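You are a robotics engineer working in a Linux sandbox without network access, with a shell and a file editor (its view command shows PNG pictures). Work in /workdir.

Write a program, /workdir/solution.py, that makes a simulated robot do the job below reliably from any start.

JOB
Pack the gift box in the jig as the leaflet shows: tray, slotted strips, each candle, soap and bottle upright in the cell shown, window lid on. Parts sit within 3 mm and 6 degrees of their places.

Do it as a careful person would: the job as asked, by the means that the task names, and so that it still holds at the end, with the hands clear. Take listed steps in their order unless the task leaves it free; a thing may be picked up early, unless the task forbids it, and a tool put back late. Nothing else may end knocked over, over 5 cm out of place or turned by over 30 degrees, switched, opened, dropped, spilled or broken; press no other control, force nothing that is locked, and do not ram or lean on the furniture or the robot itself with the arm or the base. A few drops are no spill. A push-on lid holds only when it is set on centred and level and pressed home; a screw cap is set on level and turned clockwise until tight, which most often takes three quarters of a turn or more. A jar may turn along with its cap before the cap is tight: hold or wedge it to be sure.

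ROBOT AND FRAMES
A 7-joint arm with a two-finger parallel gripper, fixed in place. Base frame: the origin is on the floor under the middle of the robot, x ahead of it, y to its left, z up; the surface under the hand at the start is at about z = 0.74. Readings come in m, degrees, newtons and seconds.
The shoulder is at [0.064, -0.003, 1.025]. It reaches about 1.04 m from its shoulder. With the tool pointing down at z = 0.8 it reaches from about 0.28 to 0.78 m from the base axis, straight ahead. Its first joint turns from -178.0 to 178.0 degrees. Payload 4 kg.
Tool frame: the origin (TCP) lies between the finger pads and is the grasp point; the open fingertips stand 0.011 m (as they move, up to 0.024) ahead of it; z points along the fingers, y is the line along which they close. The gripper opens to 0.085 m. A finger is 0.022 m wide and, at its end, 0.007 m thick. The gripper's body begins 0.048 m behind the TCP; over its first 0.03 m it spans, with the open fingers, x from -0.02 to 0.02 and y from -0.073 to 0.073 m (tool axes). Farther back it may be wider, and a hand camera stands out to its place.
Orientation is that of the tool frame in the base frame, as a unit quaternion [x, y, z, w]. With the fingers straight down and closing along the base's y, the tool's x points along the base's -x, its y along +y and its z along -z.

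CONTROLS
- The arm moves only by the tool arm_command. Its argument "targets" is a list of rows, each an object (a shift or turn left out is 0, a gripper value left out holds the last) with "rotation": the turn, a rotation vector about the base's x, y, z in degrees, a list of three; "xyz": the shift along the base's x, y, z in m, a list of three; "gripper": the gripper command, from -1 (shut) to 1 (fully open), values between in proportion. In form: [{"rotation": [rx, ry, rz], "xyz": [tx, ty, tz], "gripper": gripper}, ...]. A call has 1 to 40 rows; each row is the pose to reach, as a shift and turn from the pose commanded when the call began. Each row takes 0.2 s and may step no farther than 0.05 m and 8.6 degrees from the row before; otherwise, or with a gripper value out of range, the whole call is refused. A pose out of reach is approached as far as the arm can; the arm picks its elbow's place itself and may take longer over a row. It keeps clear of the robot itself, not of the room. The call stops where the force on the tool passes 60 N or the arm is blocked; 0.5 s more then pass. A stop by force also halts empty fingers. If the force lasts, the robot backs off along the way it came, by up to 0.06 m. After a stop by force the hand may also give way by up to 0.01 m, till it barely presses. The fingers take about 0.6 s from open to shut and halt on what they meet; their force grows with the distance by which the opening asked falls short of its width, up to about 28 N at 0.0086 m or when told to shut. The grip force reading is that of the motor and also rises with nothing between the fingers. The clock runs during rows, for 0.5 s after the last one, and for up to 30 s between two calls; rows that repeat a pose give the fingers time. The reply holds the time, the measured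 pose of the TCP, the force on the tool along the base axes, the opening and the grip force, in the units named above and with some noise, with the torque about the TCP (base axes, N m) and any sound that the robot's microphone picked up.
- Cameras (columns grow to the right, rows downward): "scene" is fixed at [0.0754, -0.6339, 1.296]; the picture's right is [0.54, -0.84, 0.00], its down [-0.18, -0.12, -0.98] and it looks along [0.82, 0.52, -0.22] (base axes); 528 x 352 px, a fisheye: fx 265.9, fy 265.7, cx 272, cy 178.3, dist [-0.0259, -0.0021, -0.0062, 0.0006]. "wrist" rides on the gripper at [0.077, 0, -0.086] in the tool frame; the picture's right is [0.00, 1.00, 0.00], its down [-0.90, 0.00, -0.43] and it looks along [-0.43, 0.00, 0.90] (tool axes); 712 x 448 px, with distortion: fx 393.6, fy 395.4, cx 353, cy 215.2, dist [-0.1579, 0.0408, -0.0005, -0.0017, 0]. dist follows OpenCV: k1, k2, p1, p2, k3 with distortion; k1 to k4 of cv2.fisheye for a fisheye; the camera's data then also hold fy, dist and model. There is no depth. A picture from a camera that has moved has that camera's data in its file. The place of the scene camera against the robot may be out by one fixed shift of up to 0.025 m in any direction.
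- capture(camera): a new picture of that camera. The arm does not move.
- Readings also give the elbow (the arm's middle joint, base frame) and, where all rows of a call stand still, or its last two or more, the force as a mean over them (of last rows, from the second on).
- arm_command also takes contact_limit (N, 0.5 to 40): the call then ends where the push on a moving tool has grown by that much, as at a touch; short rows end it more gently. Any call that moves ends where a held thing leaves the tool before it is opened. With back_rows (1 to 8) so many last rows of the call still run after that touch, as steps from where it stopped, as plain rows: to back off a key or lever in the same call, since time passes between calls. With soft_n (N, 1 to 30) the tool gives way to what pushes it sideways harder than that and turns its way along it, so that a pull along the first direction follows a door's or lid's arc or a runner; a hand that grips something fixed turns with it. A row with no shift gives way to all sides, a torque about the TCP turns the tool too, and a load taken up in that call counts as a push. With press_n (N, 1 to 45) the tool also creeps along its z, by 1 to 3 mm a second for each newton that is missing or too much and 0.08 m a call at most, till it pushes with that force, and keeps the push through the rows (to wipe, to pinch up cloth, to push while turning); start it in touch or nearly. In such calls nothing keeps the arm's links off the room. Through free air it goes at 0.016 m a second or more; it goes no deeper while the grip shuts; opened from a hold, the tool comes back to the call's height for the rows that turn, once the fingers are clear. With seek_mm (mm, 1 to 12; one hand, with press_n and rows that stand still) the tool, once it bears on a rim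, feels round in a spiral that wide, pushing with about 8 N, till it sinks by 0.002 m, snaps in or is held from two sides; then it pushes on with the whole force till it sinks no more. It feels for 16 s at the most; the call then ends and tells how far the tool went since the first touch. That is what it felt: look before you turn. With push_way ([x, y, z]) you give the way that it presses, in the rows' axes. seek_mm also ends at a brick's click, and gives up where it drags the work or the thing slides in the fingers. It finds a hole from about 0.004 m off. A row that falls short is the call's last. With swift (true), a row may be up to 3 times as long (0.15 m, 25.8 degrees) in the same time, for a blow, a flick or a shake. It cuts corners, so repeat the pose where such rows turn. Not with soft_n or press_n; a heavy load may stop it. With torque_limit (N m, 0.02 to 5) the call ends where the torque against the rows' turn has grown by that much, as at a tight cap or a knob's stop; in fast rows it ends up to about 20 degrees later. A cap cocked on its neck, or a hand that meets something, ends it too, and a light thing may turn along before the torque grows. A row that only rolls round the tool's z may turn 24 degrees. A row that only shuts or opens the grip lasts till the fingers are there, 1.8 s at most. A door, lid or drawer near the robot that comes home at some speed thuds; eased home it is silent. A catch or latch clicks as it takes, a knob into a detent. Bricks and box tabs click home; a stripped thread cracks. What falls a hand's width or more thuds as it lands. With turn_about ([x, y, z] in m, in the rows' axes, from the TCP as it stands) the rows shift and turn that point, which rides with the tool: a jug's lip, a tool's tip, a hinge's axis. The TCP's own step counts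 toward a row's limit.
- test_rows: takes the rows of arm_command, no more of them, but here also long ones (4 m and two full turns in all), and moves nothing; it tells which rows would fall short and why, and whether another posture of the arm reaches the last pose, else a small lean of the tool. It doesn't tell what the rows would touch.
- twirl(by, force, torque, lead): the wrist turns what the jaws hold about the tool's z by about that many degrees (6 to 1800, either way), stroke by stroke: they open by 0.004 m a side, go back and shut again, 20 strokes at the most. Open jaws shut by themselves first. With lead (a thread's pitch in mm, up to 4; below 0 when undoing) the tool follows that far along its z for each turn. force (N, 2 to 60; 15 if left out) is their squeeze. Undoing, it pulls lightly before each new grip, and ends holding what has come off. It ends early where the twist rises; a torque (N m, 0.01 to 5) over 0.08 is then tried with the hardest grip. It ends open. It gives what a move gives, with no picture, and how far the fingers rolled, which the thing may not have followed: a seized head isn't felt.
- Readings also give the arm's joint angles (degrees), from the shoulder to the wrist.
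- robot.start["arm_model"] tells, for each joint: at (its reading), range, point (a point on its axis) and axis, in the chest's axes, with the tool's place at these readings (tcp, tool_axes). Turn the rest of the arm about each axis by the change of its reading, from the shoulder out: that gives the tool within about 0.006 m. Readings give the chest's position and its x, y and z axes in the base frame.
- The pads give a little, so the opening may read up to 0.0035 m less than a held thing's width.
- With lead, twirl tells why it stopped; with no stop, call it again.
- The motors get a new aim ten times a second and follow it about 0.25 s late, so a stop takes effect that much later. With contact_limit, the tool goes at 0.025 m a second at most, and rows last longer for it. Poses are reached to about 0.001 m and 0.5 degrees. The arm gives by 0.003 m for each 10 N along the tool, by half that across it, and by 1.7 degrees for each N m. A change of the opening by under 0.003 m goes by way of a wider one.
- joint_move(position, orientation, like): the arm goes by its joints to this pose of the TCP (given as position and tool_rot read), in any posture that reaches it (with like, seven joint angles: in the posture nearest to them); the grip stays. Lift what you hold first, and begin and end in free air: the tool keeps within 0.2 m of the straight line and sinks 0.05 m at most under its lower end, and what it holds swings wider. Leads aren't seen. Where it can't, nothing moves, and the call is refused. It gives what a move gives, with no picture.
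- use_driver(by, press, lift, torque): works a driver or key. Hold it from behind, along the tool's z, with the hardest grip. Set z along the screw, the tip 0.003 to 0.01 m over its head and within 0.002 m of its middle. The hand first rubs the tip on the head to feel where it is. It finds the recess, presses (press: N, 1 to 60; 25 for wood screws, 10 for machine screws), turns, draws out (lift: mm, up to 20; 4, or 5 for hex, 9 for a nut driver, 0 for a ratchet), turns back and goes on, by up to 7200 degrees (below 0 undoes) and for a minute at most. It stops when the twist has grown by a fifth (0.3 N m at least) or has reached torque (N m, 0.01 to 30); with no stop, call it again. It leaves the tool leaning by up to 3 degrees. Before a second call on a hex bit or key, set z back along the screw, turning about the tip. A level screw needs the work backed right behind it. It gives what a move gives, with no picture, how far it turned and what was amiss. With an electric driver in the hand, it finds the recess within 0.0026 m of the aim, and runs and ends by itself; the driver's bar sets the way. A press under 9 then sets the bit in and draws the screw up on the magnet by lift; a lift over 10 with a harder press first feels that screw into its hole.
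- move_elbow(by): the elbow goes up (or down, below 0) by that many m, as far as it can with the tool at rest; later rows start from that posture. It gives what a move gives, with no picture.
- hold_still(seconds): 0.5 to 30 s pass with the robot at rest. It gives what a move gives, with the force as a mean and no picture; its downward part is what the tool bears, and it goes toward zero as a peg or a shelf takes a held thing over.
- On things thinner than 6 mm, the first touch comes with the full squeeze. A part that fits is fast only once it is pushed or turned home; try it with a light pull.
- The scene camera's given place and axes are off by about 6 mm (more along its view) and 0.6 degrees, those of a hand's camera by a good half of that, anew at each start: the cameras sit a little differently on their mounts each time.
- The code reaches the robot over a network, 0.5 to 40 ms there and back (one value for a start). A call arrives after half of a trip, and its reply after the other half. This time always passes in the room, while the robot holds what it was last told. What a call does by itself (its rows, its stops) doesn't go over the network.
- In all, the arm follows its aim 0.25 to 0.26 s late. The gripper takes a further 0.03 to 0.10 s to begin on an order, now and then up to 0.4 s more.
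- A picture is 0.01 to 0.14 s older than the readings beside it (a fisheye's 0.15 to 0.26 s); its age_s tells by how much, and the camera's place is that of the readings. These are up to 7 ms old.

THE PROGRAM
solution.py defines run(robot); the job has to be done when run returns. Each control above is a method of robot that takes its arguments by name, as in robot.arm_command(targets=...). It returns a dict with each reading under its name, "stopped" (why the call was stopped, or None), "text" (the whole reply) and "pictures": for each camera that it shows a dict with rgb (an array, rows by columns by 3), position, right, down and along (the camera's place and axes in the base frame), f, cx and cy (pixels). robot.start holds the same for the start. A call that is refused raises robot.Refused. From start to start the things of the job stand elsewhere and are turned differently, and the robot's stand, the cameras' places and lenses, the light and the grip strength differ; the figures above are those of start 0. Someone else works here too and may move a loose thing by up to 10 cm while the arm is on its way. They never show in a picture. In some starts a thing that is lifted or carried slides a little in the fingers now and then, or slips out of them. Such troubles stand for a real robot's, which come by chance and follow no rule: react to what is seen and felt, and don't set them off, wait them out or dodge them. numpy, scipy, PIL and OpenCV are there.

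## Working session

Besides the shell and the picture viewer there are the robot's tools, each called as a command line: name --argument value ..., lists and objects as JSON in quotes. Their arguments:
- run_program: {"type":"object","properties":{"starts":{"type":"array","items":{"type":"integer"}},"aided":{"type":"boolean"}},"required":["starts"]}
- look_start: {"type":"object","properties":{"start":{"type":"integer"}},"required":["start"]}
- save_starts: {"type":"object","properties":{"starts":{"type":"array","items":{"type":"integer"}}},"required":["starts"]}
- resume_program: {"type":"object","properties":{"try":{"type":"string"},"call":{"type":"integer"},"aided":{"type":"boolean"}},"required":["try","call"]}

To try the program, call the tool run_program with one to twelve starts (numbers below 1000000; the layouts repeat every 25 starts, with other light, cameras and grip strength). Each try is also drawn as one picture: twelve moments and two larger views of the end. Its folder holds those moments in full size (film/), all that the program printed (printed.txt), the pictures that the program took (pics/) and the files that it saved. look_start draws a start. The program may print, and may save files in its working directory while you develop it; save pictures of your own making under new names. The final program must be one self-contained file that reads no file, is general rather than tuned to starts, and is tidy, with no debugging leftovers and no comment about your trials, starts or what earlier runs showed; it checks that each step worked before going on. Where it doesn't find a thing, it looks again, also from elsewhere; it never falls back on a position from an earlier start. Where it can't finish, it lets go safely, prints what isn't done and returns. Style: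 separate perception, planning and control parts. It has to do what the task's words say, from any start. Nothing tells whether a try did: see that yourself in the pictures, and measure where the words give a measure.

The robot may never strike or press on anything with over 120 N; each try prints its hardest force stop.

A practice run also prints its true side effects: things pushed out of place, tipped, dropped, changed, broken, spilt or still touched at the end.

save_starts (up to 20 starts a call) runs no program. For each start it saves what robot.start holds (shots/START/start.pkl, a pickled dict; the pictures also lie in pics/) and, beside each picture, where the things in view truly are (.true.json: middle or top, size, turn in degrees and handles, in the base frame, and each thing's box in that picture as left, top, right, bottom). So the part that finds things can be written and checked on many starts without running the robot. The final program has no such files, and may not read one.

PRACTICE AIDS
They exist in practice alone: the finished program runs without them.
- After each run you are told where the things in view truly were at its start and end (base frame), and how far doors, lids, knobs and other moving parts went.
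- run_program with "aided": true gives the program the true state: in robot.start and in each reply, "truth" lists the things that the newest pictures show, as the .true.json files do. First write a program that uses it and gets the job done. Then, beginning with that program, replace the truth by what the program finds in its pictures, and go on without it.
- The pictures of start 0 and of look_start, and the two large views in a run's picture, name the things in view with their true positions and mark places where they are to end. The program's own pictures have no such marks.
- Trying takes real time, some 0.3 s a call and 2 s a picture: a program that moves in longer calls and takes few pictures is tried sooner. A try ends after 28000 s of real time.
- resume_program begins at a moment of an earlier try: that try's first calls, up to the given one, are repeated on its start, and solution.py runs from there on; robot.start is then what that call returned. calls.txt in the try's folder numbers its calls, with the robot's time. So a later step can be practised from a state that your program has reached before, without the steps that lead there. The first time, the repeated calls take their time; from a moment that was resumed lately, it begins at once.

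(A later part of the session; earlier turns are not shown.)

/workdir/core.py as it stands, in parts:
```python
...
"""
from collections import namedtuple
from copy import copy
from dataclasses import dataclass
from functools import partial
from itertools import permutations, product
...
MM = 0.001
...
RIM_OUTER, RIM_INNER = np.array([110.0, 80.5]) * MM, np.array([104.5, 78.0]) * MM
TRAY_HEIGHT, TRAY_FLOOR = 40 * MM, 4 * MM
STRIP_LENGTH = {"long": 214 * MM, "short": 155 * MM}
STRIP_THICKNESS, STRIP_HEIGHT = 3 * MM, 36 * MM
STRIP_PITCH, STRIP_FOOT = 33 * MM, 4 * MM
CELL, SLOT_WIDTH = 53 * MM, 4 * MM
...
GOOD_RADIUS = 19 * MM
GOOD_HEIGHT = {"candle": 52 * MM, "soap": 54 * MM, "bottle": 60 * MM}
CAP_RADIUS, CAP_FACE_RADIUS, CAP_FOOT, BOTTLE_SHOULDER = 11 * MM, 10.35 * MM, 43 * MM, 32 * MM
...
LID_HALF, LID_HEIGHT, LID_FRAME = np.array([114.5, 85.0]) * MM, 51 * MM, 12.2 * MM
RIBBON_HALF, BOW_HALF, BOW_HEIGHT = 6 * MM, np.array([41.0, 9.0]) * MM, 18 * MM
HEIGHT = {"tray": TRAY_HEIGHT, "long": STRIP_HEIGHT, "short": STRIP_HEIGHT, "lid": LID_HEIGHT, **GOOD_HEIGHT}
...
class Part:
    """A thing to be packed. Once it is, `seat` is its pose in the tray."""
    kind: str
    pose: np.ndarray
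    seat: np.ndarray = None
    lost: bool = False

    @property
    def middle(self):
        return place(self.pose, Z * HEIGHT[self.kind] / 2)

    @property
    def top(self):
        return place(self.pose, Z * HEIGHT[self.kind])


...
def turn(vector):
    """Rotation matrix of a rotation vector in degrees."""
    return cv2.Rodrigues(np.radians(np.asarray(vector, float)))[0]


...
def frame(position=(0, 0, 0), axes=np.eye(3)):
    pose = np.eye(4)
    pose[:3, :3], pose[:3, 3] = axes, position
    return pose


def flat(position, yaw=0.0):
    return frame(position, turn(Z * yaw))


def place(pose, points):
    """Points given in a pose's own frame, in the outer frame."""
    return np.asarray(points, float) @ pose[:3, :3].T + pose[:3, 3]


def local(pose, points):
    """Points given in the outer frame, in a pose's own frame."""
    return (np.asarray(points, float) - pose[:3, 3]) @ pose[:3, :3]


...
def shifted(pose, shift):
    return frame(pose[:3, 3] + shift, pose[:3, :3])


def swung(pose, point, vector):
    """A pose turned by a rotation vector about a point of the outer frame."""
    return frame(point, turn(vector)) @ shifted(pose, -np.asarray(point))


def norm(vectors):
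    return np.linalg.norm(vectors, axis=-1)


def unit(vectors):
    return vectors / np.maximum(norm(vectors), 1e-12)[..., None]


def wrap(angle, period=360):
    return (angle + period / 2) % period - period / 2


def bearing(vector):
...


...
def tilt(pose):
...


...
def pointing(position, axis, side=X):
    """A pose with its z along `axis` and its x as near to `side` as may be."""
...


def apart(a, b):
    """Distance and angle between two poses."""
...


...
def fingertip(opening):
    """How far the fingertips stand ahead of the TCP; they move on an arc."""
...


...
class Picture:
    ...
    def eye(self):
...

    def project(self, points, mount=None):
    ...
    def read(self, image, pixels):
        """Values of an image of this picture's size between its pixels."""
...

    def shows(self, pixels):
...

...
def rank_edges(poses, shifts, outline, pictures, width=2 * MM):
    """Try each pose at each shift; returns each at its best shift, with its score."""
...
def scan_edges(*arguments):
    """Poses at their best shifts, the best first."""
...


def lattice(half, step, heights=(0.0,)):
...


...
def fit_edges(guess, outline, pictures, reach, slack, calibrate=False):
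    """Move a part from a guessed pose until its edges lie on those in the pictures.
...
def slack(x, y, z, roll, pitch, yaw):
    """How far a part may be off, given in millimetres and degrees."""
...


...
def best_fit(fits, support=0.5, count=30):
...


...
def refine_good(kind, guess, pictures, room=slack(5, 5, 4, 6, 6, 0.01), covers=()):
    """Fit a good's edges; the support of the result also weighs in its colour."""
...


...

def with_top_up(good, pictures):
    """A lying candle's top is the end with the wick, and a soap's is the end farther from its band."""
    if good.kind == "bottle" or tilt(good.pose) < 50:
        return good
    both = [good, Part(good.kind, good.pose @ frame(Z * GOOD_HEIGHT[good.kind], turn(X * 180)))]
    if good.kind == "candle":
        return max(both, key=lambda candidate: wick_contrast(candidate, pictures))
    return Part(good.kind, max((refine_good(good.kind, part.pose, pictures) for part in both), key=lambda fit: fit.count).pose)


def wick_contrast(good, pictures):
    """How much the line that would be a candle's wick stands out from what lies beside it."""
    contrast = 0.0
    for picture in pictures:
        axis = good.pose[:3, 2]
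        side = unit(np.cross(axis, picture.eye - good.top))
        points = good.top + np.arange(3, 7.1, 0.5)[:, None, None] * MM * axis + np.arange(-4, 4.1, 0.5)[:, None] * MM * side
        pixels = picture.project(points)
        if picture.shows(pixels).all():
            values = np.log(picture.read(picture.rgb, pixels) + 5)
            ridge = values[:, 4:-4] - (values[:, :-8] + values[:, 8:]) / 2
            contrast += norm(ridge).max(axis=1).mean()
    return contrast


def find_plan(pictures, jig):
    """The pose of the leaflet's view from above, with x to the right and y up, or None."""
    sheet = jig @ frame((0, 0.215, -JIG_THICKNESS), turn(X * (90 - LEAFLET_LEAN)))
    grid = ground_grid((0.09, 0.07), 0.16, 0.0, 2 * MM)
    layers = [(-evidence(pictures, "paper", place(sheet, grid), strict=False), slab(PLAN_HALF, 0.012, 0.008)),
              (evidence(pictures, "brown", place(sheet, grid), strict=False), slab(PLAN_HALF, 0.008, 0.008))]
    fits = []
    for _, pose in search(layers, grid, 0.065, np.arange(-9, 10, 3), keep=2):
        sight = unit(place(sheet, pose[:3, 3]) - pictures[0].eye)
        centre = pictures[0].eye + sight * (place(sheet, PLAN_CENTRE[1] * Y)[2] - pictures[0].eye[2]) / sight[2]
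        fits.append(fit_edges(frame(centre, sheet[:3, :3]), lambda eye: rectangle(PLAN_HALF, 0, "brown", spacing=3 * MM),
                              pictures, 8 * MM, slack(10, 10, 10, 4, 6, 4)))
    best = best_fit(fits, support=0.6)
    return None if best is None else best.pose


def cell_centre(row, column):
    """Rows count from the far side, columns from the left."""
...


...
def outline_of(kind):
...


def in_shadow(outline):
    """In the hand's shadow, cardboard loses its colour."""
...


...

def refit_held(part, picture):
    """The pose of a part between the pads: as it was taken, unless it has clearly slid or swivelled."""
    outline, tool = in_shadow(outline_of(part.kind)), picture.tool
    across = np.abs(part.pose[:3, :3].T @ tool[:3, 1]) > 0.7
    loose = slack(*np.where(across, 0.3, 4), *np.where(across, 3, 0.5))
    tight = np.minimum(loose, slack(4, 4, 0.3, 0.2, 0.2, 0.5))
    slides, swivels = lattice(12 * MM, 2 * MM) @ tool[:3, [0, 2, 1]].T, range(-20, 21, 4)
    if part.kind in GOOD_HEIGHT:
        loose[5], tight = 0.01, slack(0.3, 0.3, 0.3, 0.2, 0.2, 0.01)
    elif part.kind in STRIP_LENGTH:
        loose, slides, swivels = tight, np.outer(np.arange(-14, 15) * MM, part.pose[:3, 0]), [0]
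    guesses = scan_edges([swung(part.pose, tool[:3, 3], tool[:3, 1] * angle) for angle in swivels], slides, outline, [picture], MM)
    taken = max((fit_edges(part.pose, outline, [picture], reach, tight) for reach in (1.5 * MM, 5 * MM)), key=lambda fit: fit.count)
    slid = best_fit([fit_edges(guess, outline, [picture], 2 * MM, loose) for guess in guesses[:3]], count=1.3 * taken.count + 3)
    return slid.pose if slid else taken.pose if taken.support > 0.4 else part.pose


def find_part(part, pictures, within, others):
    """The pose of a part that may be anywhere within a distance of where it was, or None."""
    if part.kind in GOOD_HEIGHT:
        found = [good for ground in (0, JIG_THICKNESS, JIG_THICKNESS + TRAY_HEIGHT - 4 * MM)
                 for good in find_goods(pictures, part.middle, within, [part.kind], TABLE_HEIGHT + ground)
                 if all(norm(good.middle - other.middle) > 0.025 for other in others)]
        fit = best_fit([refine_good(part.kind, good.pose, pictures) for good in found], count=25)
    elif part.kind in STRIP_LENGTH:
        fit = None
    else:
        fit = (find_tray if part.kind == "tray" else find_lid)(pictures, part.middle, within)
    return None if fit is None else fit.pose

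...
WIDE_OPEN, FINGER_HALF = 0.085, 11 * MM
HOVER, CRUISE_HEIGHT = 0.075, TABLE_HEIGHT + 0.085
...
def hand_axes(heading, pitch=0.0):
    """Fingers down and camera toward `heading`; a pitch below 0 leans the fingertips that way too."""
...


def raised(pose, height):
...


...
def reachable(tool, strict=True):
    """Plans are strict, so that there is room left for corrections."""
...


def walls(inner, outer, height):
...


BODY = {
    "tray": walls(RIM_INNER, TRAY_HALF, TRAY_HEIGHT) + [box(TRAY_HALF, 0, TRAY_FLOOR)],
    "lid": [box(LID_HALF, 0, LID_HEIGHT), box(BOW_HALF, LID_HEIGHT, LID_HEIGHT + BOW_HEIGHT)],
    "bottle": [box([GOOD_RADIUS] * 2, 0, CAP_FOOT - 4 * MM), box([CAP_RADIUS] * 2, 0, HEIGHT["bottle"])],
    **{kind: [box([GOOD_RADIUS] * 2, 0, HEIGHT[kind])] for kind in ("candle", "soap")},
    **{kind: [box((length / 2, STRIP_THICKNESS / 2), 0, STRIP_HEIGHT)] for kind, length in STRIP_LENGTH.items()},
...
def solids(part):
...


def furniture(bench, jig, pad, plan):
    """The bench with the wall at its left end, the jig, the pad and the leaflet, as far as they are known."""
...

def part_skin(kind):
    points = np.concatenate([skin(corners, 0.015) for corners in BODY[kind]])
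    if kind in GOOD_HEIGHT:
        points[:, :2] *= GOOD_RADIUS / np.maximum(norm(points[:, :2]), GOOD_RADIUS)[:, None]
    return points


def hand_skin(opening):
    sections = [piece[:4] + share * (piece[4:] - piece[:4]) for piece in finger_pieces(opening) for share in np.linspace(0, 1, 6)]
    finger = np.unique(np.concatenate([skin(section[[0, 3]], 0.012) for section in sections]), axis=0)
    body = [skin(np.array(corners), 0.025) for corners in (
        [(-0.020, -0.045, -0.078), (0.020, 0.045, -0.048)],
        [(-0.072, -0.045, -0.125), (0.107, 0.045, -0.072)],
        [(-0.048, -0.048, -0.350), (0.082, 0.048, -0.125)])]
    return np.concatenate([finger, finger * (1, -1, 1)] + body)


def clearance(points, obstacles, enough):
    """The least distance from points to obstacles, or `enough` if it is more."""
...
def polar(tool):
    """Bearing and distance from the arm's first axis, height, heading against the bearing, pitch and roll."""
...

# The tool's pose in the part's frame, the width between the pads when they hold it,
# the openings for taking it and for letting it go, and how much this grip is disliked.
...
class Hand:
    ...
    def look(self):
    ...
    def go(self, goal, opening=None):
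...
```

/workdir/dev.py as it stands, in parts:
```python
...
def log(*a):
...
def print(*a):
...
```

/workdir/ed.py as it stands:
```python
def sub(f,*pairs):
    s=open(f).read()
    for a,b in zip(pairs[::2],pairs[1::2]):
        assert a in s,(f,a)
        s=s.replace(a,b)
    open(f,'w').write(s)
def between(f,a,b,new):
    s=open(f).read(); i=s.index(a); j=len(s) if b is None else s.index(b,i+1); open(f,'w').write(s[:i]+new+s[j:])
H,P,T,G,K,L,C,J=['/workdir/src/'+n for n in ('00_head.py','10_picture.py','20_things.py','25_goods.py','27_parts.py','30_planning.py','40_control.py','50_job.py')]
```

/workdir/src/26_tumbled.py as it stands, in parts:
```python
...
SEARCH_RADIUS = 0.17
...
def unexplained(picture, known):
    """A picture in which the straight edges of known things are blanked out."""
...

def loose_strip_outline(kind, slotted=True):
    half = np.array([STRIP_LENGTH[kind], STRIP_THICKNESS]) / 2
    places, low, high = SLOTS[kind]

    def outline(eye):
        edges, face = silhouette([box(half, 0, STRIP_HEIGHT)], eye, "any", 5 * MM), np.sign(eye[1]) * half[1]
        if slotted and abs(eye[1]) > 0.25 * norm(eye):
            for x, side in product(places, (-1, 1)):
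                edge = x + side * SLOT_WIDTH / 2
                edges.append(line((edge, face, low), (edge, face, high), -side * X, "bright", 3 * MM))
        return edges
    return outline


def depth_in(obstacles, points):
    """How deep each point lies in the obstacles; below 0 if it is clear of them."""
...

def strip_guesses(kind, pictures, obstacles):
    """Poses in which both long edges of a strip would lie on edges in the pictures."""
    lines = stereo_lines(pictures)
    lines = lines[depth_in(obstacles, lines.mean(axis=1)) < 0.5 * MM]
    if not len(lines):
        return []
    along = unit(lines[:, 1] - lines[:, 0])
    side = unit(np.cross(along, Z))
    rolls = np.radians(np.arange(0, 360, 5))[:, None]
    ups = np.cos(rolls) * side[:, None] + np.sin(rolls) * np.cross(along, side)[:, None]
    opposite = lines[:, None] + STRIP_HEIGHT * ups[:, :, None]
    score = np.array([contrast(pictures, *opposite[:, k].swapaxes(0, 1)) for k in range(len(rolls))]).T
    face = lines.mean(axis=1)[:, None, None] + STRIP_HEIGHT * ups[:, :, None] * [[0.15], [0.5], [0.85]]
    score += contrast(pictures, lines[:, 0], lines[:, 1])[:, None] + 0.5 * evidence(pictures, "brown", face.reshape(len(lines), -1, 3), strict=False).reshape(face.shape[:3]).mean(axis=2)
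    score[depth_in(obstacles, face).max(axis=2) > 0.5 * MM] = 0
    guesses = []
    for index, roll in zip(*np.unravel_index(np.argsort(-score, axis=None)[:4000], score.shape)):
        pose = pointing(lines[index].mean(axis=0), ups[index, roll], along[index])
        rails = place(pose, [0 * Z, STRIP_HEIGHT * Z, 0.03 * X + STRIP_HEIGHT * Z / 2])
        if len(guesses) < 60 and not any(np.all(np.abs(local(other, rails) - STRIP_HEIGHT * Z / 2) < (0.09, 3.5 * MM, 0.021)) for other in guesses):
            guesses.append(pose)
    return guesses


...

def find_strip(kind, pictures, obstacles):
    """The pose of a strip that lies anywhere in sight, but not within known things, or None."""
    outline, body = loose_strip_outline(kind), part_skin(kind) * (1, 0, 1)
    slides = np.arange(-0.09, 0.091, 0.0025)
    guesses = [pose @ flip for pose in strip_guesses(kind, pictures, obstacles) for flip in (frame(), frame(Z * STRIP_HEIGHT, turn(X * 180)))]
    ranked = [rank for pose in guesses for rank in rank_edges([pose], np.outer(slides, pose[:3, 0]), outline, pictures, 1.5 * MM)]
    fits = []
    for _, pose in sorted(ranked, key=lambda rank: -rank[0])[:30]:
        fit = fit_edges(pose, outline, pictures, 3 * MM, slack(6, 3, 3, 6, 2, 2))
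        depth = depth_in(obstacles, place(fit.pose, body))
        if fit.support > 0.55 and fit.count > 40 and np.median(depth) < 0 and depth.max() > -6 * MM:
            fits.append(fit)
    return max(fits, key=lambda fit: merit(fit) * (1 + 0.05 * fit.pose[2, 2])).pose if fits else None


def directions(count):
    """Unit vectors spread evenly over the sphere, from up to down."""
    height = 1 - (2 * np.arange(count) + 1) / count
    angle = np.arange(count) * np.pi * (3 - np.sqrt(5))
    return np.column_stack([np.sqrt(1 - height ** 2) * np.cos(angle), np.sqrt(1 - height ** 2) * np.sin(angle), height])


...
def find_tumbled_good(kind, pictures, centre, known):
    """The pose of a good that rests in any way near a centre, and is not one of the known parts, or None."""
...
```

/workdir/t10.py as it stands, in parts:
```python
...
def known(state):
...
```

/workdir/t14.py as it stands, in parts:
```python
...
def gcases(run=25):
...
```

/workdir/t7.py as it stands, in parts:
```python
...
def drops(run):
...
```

```bash
cd /workdir && python3 - <<'E'
from ed import *
U='/workdir/src/26_tumbled.py'
# ---- head
sub(H,'from collections import namedtuple','from collections import Counter, namedtuple','from functools import partial','from functools import lru_cache, partial',
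'''    """A thing to be packed. Once it is, `seat` is its pose in the tray."""''','''    """A thing to be packed. Once it is, `seat` is its pose in the tray.

    It is `lost` while its pose is only a guess, and `fresh` when that pose needs no second look.
    """''','    lost: bool = False\n','    lost: bool = False\n    fresh: bool = False\n')
# ---- goods
between(G,'def with_top_up','def find_plan','''def with_top_up(good, pictures):
    """A tipped candle's top is the end with the wick, and a lying soap's is the end farther from its band."""
    both = [good, Part(good.kind, good.pose @ frame(Z * GOOD_HEIGHT[good.kind], turn(X * 180)))]
    if good.kind == "candle" and tilt(good.pose) > 10:
        return max(both, key=lambda part: max(wick_contrast(part, pictures), 0.06 * (tilt(part.pose) > 130)))
    if good.kind == "soap" and tilt(good.pose) > 65:
        return Part(good.kind, max((refine_good(good.kind, part.pose, pictures) for part in both), key=lambda fit: fit.count).pose)
    return good


def wick_contrast(good, pictures):
    """How much the line that would be a candle's wick stands out from what lies beside it."""
    contrasts = []
    for picture in pictures:
        axis = good.pose[:3, 2]
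        side = unit(np.cross(axis, picture.eye - good.top))
        points = good.top + np.arange(3, 7.1, 0.5)[:, None, None] * MM * axis + np.arange(-4, 4.1, 0.5)[:, None] * MM * side
        pixels = picture.project(points)
        if picture.shows(pixels).all():
            values = np.log(picture.read(picture.rgb, pixels) + 5)
            ridge = values[:, 4:-4] - (values[:, :-8] + values[:, 8:]) / 2
            contrasts.append(norm(ridge).max(axis=1).mean())
    return np.mean(contrasts) if contrasts else 0.1


''')
# ---- tumbled strips
sub(U,'def loose_strip_outline(kind, slotted=True):','def loose_strip_outline(kind):','if slotted and abs','if abs',
'''def strip_guesses(kind, pictures, obstacles):''','''def strip_guesses(pictures, centre, obstacles):''',
'''    lines = lines[depth_in(obstacles, lines.mean(axis=1)) < 0.5 * MM]
''','''    lines = lines[(depth_in(obstacles, lines.mean(axis=1)) < 0.5 * MM) & (norm(lines.mean(axis=1) - centre) < SEARCH_RADIUS)]
''')
between(U,'def find_strip(kind','def directions','''def squared_up(strip):
    """A strip that is seen nearly on edge or nearly flat is so, since nothing holds it askew."""
    on_edge = pointing(strip.top, np.cross(strip.pose[:3, 0], np.cross(Z, strip.pose[:3, 0])), strip.pose[:3, 0])
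    roll = bearing(on_edge[:3, [2, 1]].T @ strip.pose[:3, 2])
    if abs(roll) < 12:
        return swung(strip.pose, strip.top, strip.pose[:3, 0] * roll)
    return swung(strip.pose, strip.middle, strip.pose[:3, 0] * wrap(roll - 90, 180)) if abs(abs(roll) - 90) < 5 else strip.pose


def find_strip(kind, pictures, centre, known, fixtures):
    """The pose of a strip that lies in any way near a centre, and is not one of the known parts, or None."""
    obstacles = fixtures + [solid for part in known if part.kind in BODY for solid in solids(part)]
    pictures = [unexplained(picture, known) for picture in pictures]
    outline, body = loose_strip_outline(kind), part_skin(kind) * (1, 0, 1)
    slides = np.arange(-0.09, 0.091, 0.0025)
    guesses = [pose @ flip for pose in strip_guesses(pictures, centre, obstacles) for flip in (frame(), frame(Z * STRIP_HEIGHT, turn(X * 180)))]
    ranked = [rank for pose in guesses if tilt(pose) < 140
              for rank in rank_edges([pose], np.outer(slides, pose[:3, 0]), outline, pictures, 1.5 * MM)]
    fits = []
    for _, pose in sorted(ranked, key=lambda rank: -rank[0])[:30]:
        fit = fit_edges(pose, outline, pictures, 3 * MM, slack(6, 3, 3, 6, 2, 2))
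        points = place(fit.pose, body)
        depth = depth_in(obstacles, points)
        twin = any(np.mean(depth_in(solids(part), points) > -4 * MM) > 0.7 for part in known if part.kind in STRIP_LENGTH)
        if fit.support > 0.55 and fit.count > 40 and np.median(depth) < 2 * MM and depth.max() > -6 * MM and not twin:
            fits.append(fit)
    if not fits:
        return None
    pose = squared_up(Part(kind, max(fits, key=merit).pose))
    return raised(pose, np.clip(np.quantile(depth_in(obstacles, place(pose, part_skin(kind))), 0.9), 0, 4 * MM))


''')
between(K,'def refit_held',None,'''def refit_held(part, picture):
    """The pose of a part between the pads: as it was taken, unless it has clearly slid or swivelled."""
    outline, tool = in_shadow(outline_of(part.kind)), picture.tool
    across = np.abs(part.pose[:3, :3].T @ tool[:3, 1]) > 0.7
    loose = slack(*np.where(across, 0.3, 4), *np.where(across, 3, 0.5))
    tight = np.minimum(loose, slack(4, 4, 0.3, 0.2, 0.2, 0.5))
    slides, swivels = lattice(12 * MM, 2 * MM) @ tool[:3, [0, 2, 1]].T, range(-20, 21, 4)
    if part.kind in GOOD_HEIGHT:
        loose[5], tight = 0.01, slack(0.3, 0.3, 0.3, 0.2, 0.2, 0.01)
    elif part.kind in STRIP_LENGTH:
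        loose = tight = slack(4, 1, 0.3, 0.02, 0.2, 0.02)
        slides, swivels = np.outer(np.arange(-14, 15) * MM, part.pose[:3, 0]), [0]
    guesses = scan_edges([swung(part.pose, tool[:3, 3], tool[:3, 1] * angle) for angle in swivels], slides, outline, [picture], MM)
    taken = max((fit_edges(part.pose, outline, [picture], reach, tight) for reach in (1.5 * MM, 5 * MM)), key=lambda fit: fit.count)
    slid = best_fit([fit_edges(guess, outline, [picture], 2 * MM, loose) for guess in guesses[:3]], count=1.3 * taken.count + 3)
    return slid.pose if slid else taken.pose if taken.support > 0.4 else part.pose


def find_part(part, pictures, centre, known, fixtures):
    """The pose of a part that may lie in any way near a centre, or None."""
    if part.kind in GOOD_HEIGHT:
        return find_tumbled_good(part.kind, pictures, centre, known)
    if part.kind in STRIP_LENGTH:
        return find_strip(part.kind, pictures, centre, known, fixtures)
    fit = (find_tray if part.kind == "tray" else find_lid)(pictures, centre, SEARCH_RADIUS)
    return None if fit is None else fit.pose


''')
# ---- planning
sub(L,'def part_skin(kind):','@lru_cache\ndef part_skin(kind):','def hand_skin(opening):','@lru_cache\ndef hand_skin(opening):')
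between(L,'# The tool\'s pose in the part\'s frame',None,'''# The tool's pose in the part's frame, the width between the pads when they hold it, the openings
# for taking it and for letting it go, and how much this grip is disliked. The fingers go
# `deeper` if there is room, and as they close they may `lift` the part into another pose.
Grip = namedtuple("Grip", "tool width approach release cost deeper lift", defaults=[0.0, np.eye(4)])
# A grip with its cost where it is used, the likeness of the part that it refers to, and where it is to go.
Choice = namedtuple("Choice", "cost grip pose goal", defaults=[np.inf, None, None, None])
DIP_ANGLE = {"long": 6.0, "short": 10.0}
OVERHANG = 68 * MM  # of a wall or strip beyond the fingers, so that its end is in the picture
RUN_IN, LEDGE_OVERHANG = 28 * MM, 14 * MM


def pinch(point, heading, pitch, depth, width):
    """The tool aimed at a point on top of a part, with the lowest corner of its fingers `depth` below it."""
    axes, angle = hand_axes(heading, pitch), np.radians(pitch)
    ahead = (depth - FINGER_HALF * abs(np.sin(angle))) / np.cos(angle)
    return frame(point + axes[:, 2] * (ahead - fingertip(width)), axes)


def backed(tool, distance):
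    """The tool drawn back from a grip, as steeply as the plane of its pads allows."""
    return shifted(tool, distance * unit(Z - tool[:3, 1] * tool[2, 1]))


def hovering(tool):
    return raised(backed(tool, RUN_IN), HOVER - RUN_IN)


def grips(kind):
    """The grips with which a part can be put into its place."""
    top = Z * HEIGHT[kind]
    if kind == "tray":
        middle, width = (RIM_OUTER + RIM_INNER) / 2, RIM_OUTER - RIM_INNER
        spots = [((RIM_OUTER[0] - OVERHANG, side * middle[1], 0), 0, width[1], 0.0) for side in (-1, 1)]
        spots += [((side * middle[0], RIM_OUTER[1] - OVERHANG, 0), 90, width[0], 1.5) for side in (-1, 1)]
        spots += [((CELL / 2, side * middle[1], 0), 0, width[1], 2.5) for side in (-1, 1)]
        return [Grip(pinch(top + spot, heading, pitch, 18 * MM, w), w, 0.022, 0.016, cost + abs(pitch) / 15)
                for spot, heading, w, cost in spots for pitch in range(-30, 31, 10)]
    if kind in STRIP_LENGTH:
        spot = top + X * (STRIP_LENGTH[kind] / 2 - OVERHANG)
        return [Grip(pinch(spot, 0, pitch, depth * MM, STRIP_THICKNESS), STRIP_THICKNESS, opening * MM, 0.014, cost + abs(pitch) / 10)
                for depth, opening, cost in ((21, 18, 0), (17, 14, 1), (14, 13, 2.5)) for pitch in range(-30, 21, 5)]
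    if kind == "lid":
        return [bow_grip(0, pitch, 0.045) for pitch in range(-30, 31, 10)]
    width = 2 * (CAP_RADIUS if kind == "bottle" else GOOD_RADIUS)
    depth = min(15 * MM, HEIGHT[kind] + TRAY_FLOOR - TRAY_HEIGHT - 2 * MM)
    return [Grip(pinch(top, 0, pitch, depth, width), width, width + 0.018, width + 0.008, abs(pitch + 3) / 15)
            for pitch in (0, -10, 10, -20, 20, -30, 30, -45, 45)]


def bow_grip(skew, pitch, opening):
    width = 2 * BOW_HALF[1]
    tool = pinch(Z * (LID_HEIGHT + BOW_HEIGHT), skew, pitch, BOW_HEIGHT - 2 * MM, width)
    return Grip(tool, width, opening, opening, abs(skew) / 10 + abs(pitch) / 15)


def edge_grip(x, pitch, lift):
    """A pinch of a strip's top edge, which the lower finger may first raise by an angle like the page of a book."""
    angle = np.radians(lift)
    opening = max(0.016, 0.012 + 2 * STRIP_HEIGHT * abs(np.sin(angle)))
    return Grip(pinch(np.array([x, 0, STRIP_HEIGHT]), 0, pitch, 12 * MM, STRIP_THICKNESS), STRIP_THICKNESS, opening, 0.014,
                abs(x) / 0.05 + abs(pitch) / 10 + abs(lift) / 8,
                lift=frame(axes=turn(X * lift)) @ frame(Z * STRIP_HEIGHT * (np.cos(angle) - 1)))


def width_grip(x, heading, pitch, margin):
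    """A grip across a strip that lies flat."""
    face = frame((x, STRIP_THICKNESS / 2, STRIP_HEIGHT / 2), np.column_stack([X, -Z, Y]))
    return Grip(face @ pinch(0 * Z, heading, pitch, 1.0 * MM, STRIP_HEIGHT), STRIP_HEIGHT, STRIP_HEIGHT + margin, STRIP_HEIGHT + 0.01,
                abs(x) / 0.05 + abs(pitch) / 5 + 0.012 / margin, deeper=7 * MM)


def side_grip(kind, height, slant, margin):
    """A grip across a good at some height, with the fingers slanted against its axis; 0 is from its top."""
    width = 2 * (CAP_RADIUS if kind == "bottle" and height > CAP_FOOT else GOOD_RADIUS)
    tool = frame(Z * height, turn(Y * slant)) @ pinch(0 * Z, 0, 0, 9 * MM, width)
    return Grip(tool, width, width + margin, width + 0.012, abs(height - 0.026) / 0.02 + 0.018 / margin)


def makeshift_grips(kind):
    """Further grips, which are only good for moving a part to where it can be taken properly."""
    if kind == "lid":
        return [bow_grip(skew, pitch, 0.045 + abs(skew) * 0.8 * MM) for skew in range(-50, 51, 10) for pitch in range(-55, 1, 5)]
    if kind in STRIP_LENGTH:
        spots = (0, -CELL, CELL)
        return ([edge_grip(*way) for way in product(spots, (0, -20, 20), (0, -18, 18, -25, 25, -35, 35))]
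                + [width_grip(*way) for way in product(spots, (0, 180), (0, -15, 15), (0.014, 0.007))])
    if kind in GOOD_HEIGHT:
        heights = (0.012, 0.024, 0.052) if kind == "bottle" else (0.012, 0.026, 0.042)
        return [side_grip(kind, *way) for way in product(heights, (-150, -125, -95, -70, -50, -25, 25, 50, 70, 95, 125, 150), (0.018, 0.008))]
    return []


def resting_places(kind, pad, tray):
    """Poses in which a part may be put down for a while: on the pad, and for a flat strip on the tray's end walls."""
    if kind in STRIP_LENGTH:
        ledge = frame((RIM_OUTER[0] + LEDGE_OVERHANG - STRIP_HEIGHT, 0, TRAY_HEIGHT + STRIP_THICKNESS / 2), np.column_stack([Y, Z, X]))
        return ([pad @ frame(Y * (index * STRIP_PITCH + side * 9 * MM)) for index in range(-2, 3) for side in (-1, 1)]
                + [tray @ flat((0, 0, 0), yaw) @ ledge for yaw in (0, 180)])
    if kind == "lid":
        return [pad @ flat(Y * y, yaw) for y in (-0.02, 0.03, 0.08) for yaw in range(0, 180, 15)]
    spots = [(0.09, -1.5 * STRIP_PITCH, 0), (0.02, -0.5 * STRIP_PITCH, 0)]
    lying = frame((-HEIGHT[kind] / 2, 0, GOOD_RADIUS), turn(Y * 90))
    return [pad @ frame(spot) for spot in spots] + [pad @ flat(spots[1], yaw) @ lying for yaw in range(0, 360, 60)]


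def likenesses(part):
    """The poses in which a part looks the same as it does now."""
    return [part.pose @ flat((0, 0, 0), yaw) for yaw in range(0, 360, 15 if part.kind in GOOD_HEIGHT else 180)]


def nearest_likeness(part, pose):
    return min(likenesses(part), key=lambda likeness: apart(likeness, pose)[1])


def easiest(part, tool_in_part, opening, obstacles, near, strict=True, dip=0.0):
    """Of a part's likenesses, the one for which the hand is best placed: (cost, pose), or (inf, None).

    The arm must also be able to tip the part's front end down by `dip`.
    """
    points, options = hand_skin(opening), []
    for pose in likenesses(part):
        tool = pose @ tool_in_part
        if tool[2, 2] > -0.25:
            continue
        tipped = raised(swung(tool, tool[:3, 3], pose[:3, 1] * dip), 0.055)
        if all(reachable(stage, strict) for stage in (tool, hovering(tool), tipped)):
            spin, slant = polar(tool)[3], 180 - tilt(tool)
            options.append((abs(spin - polar(near)[3]) / 200 * min(1 + (slant / 35) ** 4, 5) + (spin / 150) ** 4 + (slant / 50) ** 4, pose))
    best = np.inf, None
    for cost, pose in sorted(options, key=lambda option: option[0]):
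        if cost < best[0]:
            tool = pose @ tool_in_part
            room = min(clearance(place(backed(tool, share * RUN_IN), points), obstacles, 6 * MM) for share in (0, 0.5, 1))
            if room > 0.3 * MM and cost + (6 - room / MM) ** 2 / 8 < best[0]:
                best = cost + (6 - room / MM) ** 2 / 8, pose
    return best


def takings(part, choices, obstacles, near):
    """Those of some grips that suit a part where it is, the best first."""
    options = [(easiest(part, grip.lift @ grip.tool, grip.approach, obstacles, near), grip) for grip in choices]
    return sorted((Choice(cost + grip.cost, grip, pose) for (cost, pose), grip in options if pose is not None), key=lambda choice: choice.cost)


def best_move(kind, options, goals, obstacles, dip=0.0):
    """The best of some takings for bringing a part to one of some goals, each given with its own cost."""
    best = Choice()
    for extra, goal in sorted(goals, key=lambda item: item[0]):
        for option in options:
            if extra + option.cost < best.cost:
                grip = option.grip
                leaving, _ = easiest(Part(kind, goal), grip.tool, grip.release, obstacles, option.pose @ grip.tool, dip=dip)
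                if extra + option.cost + leaving < best.cost:
                    best = Choice(extra + option.cost + leaving, grip, option.pose, goal)
    return best


def choose_grip(part, goal, obstacles, near):
    """The proper grip that best suits a part both where it is and at its goal."""
    return best_move(part.kind, takings(part, grips(part.kind), obstacles, near), [(0, goal)], obstacles, DIP_ANGLE.get(part.kind, 0.0))


def choose_detour(part, goal, places, obstacles, near):
    """A move to one of some places from which a part can go on to its goal, at once or after one more move."""
    def move(start, stops):
        return best_move(part.kind, takings(start, grips(part.kind) + makeshift_grips(part.kind), obstacles, near), stops, obstacles)

    stops = [(choose_grip(Part(part.kind, pose), goal, obstacles, near).cost, pose) for pose in places]
    choice = move(part, stops)
    if choice.grip is None:
        choice = move(part, [(move(Part(part.kind, pose), stops).cost, pose) for cost, pose in stops if cost == np.inf])
    return choice


def free_places(kind, places, obstacles):
    return [pose for pose in places if clearance(place(raised(pose, 6 * MM), part_skin(kind)), obstacles, 1.0) > 4 * MM]


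''')
E
cat > t19.py <<'E'
from t14 import *
def plan(st,i,S,kind,parts,p):
    s=S[0]['state']; K=[q for q in parts if not q.lost and (q.seat is None or q.seat[2,3]>-.5)]
    obs=furniture(s['bench'],s['jig'],s['pad'],s['plan'])+[x for q in K for x in solids(q)]; tray=s['tray'][1]
    goal=tray@(frame((0,-CELL/2,TRAY_FLOOR)) if kind=='long' else flat((CELL,0,TRAY_FLOOR),90) if kind=='short' else frame(cell_centre(2,3)+Z*TRAY_FLOOR))
    if kind in GOOD_HEIGHT: obs=furniture(s['bench'],s['jig'],s['pad'],s['plan'])+[x for q in K if norm(q.pose[:3,3]-goal[:3,3])>.01 for x in solids(q)]
    near=frame(S[1]['tp'],S[1]['tR']); out=[]; t=time.time()
    for hop in range(3):
        c=choose_grip(p,goal,obs,near)
        if c.grip: out.append(f'direct {c.cost:.1f}'); break
        c=choose_detour(p,goal,free_places(kind,resting_places(kind,s['pad'],tray),obs),obs,near)
        if not c.grip: out.append('NO GRIP'); break
        out.append(f'w{c.grip.width*1000:.0f}/{c.grip.approach*1000:.0f} lift{tilt(c.grip.lift):.0f} slant{180-tilt(c.pose@c.grip.lift@c.grip.tool):.0f}>{tilt(c.goal):.0f}@{(local(tray,c.goal[:3,3])[:2]*1000).round()} {c.cost:.1f}'); p=Part(kind,c.goal)
    return ' | '.join(out)+f' {time.time()-t:.0f}s'
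if sys.argv[1]=='24':
  for st,i,S in drops(24):
    P=[pic(s) for s in S]; kind=S[0]['kind']; s=S[0]['state']; parts,obs=known(s)
    if i==0: prev=[]
    K=[p for p in parts if not p.lost]+[Part("jig",s["jig"])]+prev
    pose=find_strip(kind,P,S[0]['mid'],K,furniture(s['bench'],s['jig'],s['pad'],s['plan']))
    T=[x for s in S for x in s['truth'] if x['name']==kind+' strip']
    if pose is None: print(st,i,kind,'NONE'); continue
    p=Part(kind,pose); x=min(T,key=lambda x:norm(p.middle-x['centre'])); print(st,i,kind,((p.middle-x['centre'])*1000).round(1),round(tilt(pose)),x['tilt'],plan(st,i,S,kind,parts,p))
    if norm(p.middle-x['centre'])<.008: prev.append(p)
else:
  last=None
  for st,i,S,kind,x in gcases():
    if st!=last: prev=[]; last=st
    if kind not in GOOD_HEIGHT: continue
    P=[pic(s) for s in S]; parts,obs=known(S[0]['state']); K=[p for p in parts if not p.lost]+prev
    pose=find_tumbled_good(kind,P,S[0]['mid'],K)
    if pose is None: continue
    p=Part(kind,pose); prev.append(p); print(st,i,kind,round(tilt(pose)),plan(st,i,S,kind,parts,p))
E
python3 t19.py 24 > v/o1.txt 2>&1 & sleep 3; python3 t19.py 25 > v/o2.txt 2>&1; wait; cat v/o1.txt v/o2.txt
```

```text
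27 0 long [ 0.9 -0.2 -0.1] 5 5 direct 1.1 0s
27 1 long [-1.9 -2.3 -5.9] 11 12 direct 0.4 0s
27 2 short [ 0.6 -0.6  0.1] 0 0 direct 1.4 0s
27 3 short [ 1.2 -0.6  0.2] 99 95 w3/53 lift35 slant64>0@[-340. -149.] 9.5 | direct 1.2 1s
27 4 short [ 1.3  0.1 -1.7] 99 104 w36/50 lift0 slant12>90@[88. -0.] 7.5 | w3/53 lift35 slant55>0@[-342. -182.] 6.6 | direct 0.4 3s
28 0 long [-0.8  1.3  1.4] 0 0 direct 0.4 0s
28 1 long [ 1.3  0.2 -3.5] 90 90 w36/50 lift0 slant11>90@[88.  0.] 8.7 | w3/53 lift35 slant55>0@[-314.  -67.] 6.5 | direct 0.4 7s
28 2 short [-0.5 -0.8  0.1] 110 111 w3/53 lift35 slant71>0@[-313.  -52.] 19.5 | direct 0.5 2s
28 3 short [-0.   0.5 -0.9] 77 78 w3/53 lift35 slant45>0@[-316. -133.] 6.8 | direct 0.4 2s
28 4 short [-0.3 -0.5  1.1] 23 24 direct 0.2 0s
30 0 long [-0.4 -0.9  0.2] 90 90 w36/50 lift0 slant0>90@[88.  0.] 10.7 | w3/53 lift35 slant55>0@[-317.  -52.] 8.1 | direct 2.0 5s
30 1 long [-0.4 -1.6  0.2] 17 17 direct 1.3 0s
30 2 short [-1.3 -1.  -0.4] 61 61 w3/53 lift35 slant31>0@[-322.  -99.] 5.6 | direct 0.4 2s
30 3 short [-4.2 -0.9 -0.3] 0 0 direct 0.4 0s
30 4 short [-0.7 -0.8  1.2] 95 90 w36/50 lift0 slant5>90@[88.  0.] 8.6 | w3/53 lift35 slant55>0@[-330. -183.] 6.4 | direct 0.4 4s
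32 0 short [-0.3 -1.  -0.4] 90 90 w36/50 lift0 slant1>90@[88. -0.] 8.6 | w3/53 lift35 slant55>0@[-322. -115.] 7.3 | direct 0.9 4s
32 1 short [-0.6 -0.7  3.6] 0 0 direct 0.7 0s
32 2 short [-0.4 -0.9  1.5] 90 90 w3/53 lift35 slant57>0@[-322. -181.] 11.6 | direct 0.7 2s
33 0 long [-0.3 -0.2  6.1] 1 0 direct 1.7 0s
33 1 long [-2.8  0.2 -0.3] 1 0 direct 0.4 0s
33 2 short [-0.4  0.4  2. ] 96 90 w36/50 lift0 slant6>90@[88. -0.] 10.1 | w3/53 lift35 slant55>0@[-318.  -98.] 6.7 | direct 0.5 5s
33 3 short [-1.1  1.   0.1] 0 0 direct 0.4 0s
33 4 short [-0.6  0.3 -0.7] 78 77 w3/53 lift35 slant45>0@[-314. -182.] 6.9 | direct 0.5 2s
27 0 soap 0 direct 0.7 0s
27 1 candle 0 direct 1.3 0s
27 2 bottle 90 w38/56 lift0 slant6>90@[-305. -101.] 9.5 | direct 6.4 1s
27 3 soap 0 direct 0.7 0s
27 4 bottle 0 direct 0.3 0s
27 5 candle 48 direct 2.8 0s
28 0 soap 0 direct 0.7 0s
28 1 candle 50 direct 3.2 0s
28 2 bottle 30 direct 0.6 0s
28 3 soap 0 direct 0.8 0s
28 4 bottle 43 direct 0.9 0s
28 5 soap 0 direct 0.7 0s
28 6 candle 162 w38/56 lift0 slant37>90@[-284. -106.] 15.9 | direct 7.6 2s
28 7 bottle 0 direct 0.2 0s
28 8 candle 62 direct 3.8 0s
28 9 bottle 81 w38/56 lift0 slant31>0@[-297. -128.] 6.1 | direct 0.2 3s
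28 10 soap 0 direct 0.7 0s
30 1 soap 0 direct 0.7 0s
30 2 soap 0 direct 0.7 0s
30 3 bottle 66 w38/56 lift0 slant16>0@[-240. -168.] 5.2 | direct 0.2 4s
30 4 soap 0 direct 0.8 0s
30 5 bottle 0 direct 0.2 0s
30 6 candle 89 w38/56 lift0 slant7>90@[-290. -107.] 9.1 | direct 7.6 3s
30 7 soap 0 direct 1.8 0s
30 8 candle 0 direct 1.3 0s
```

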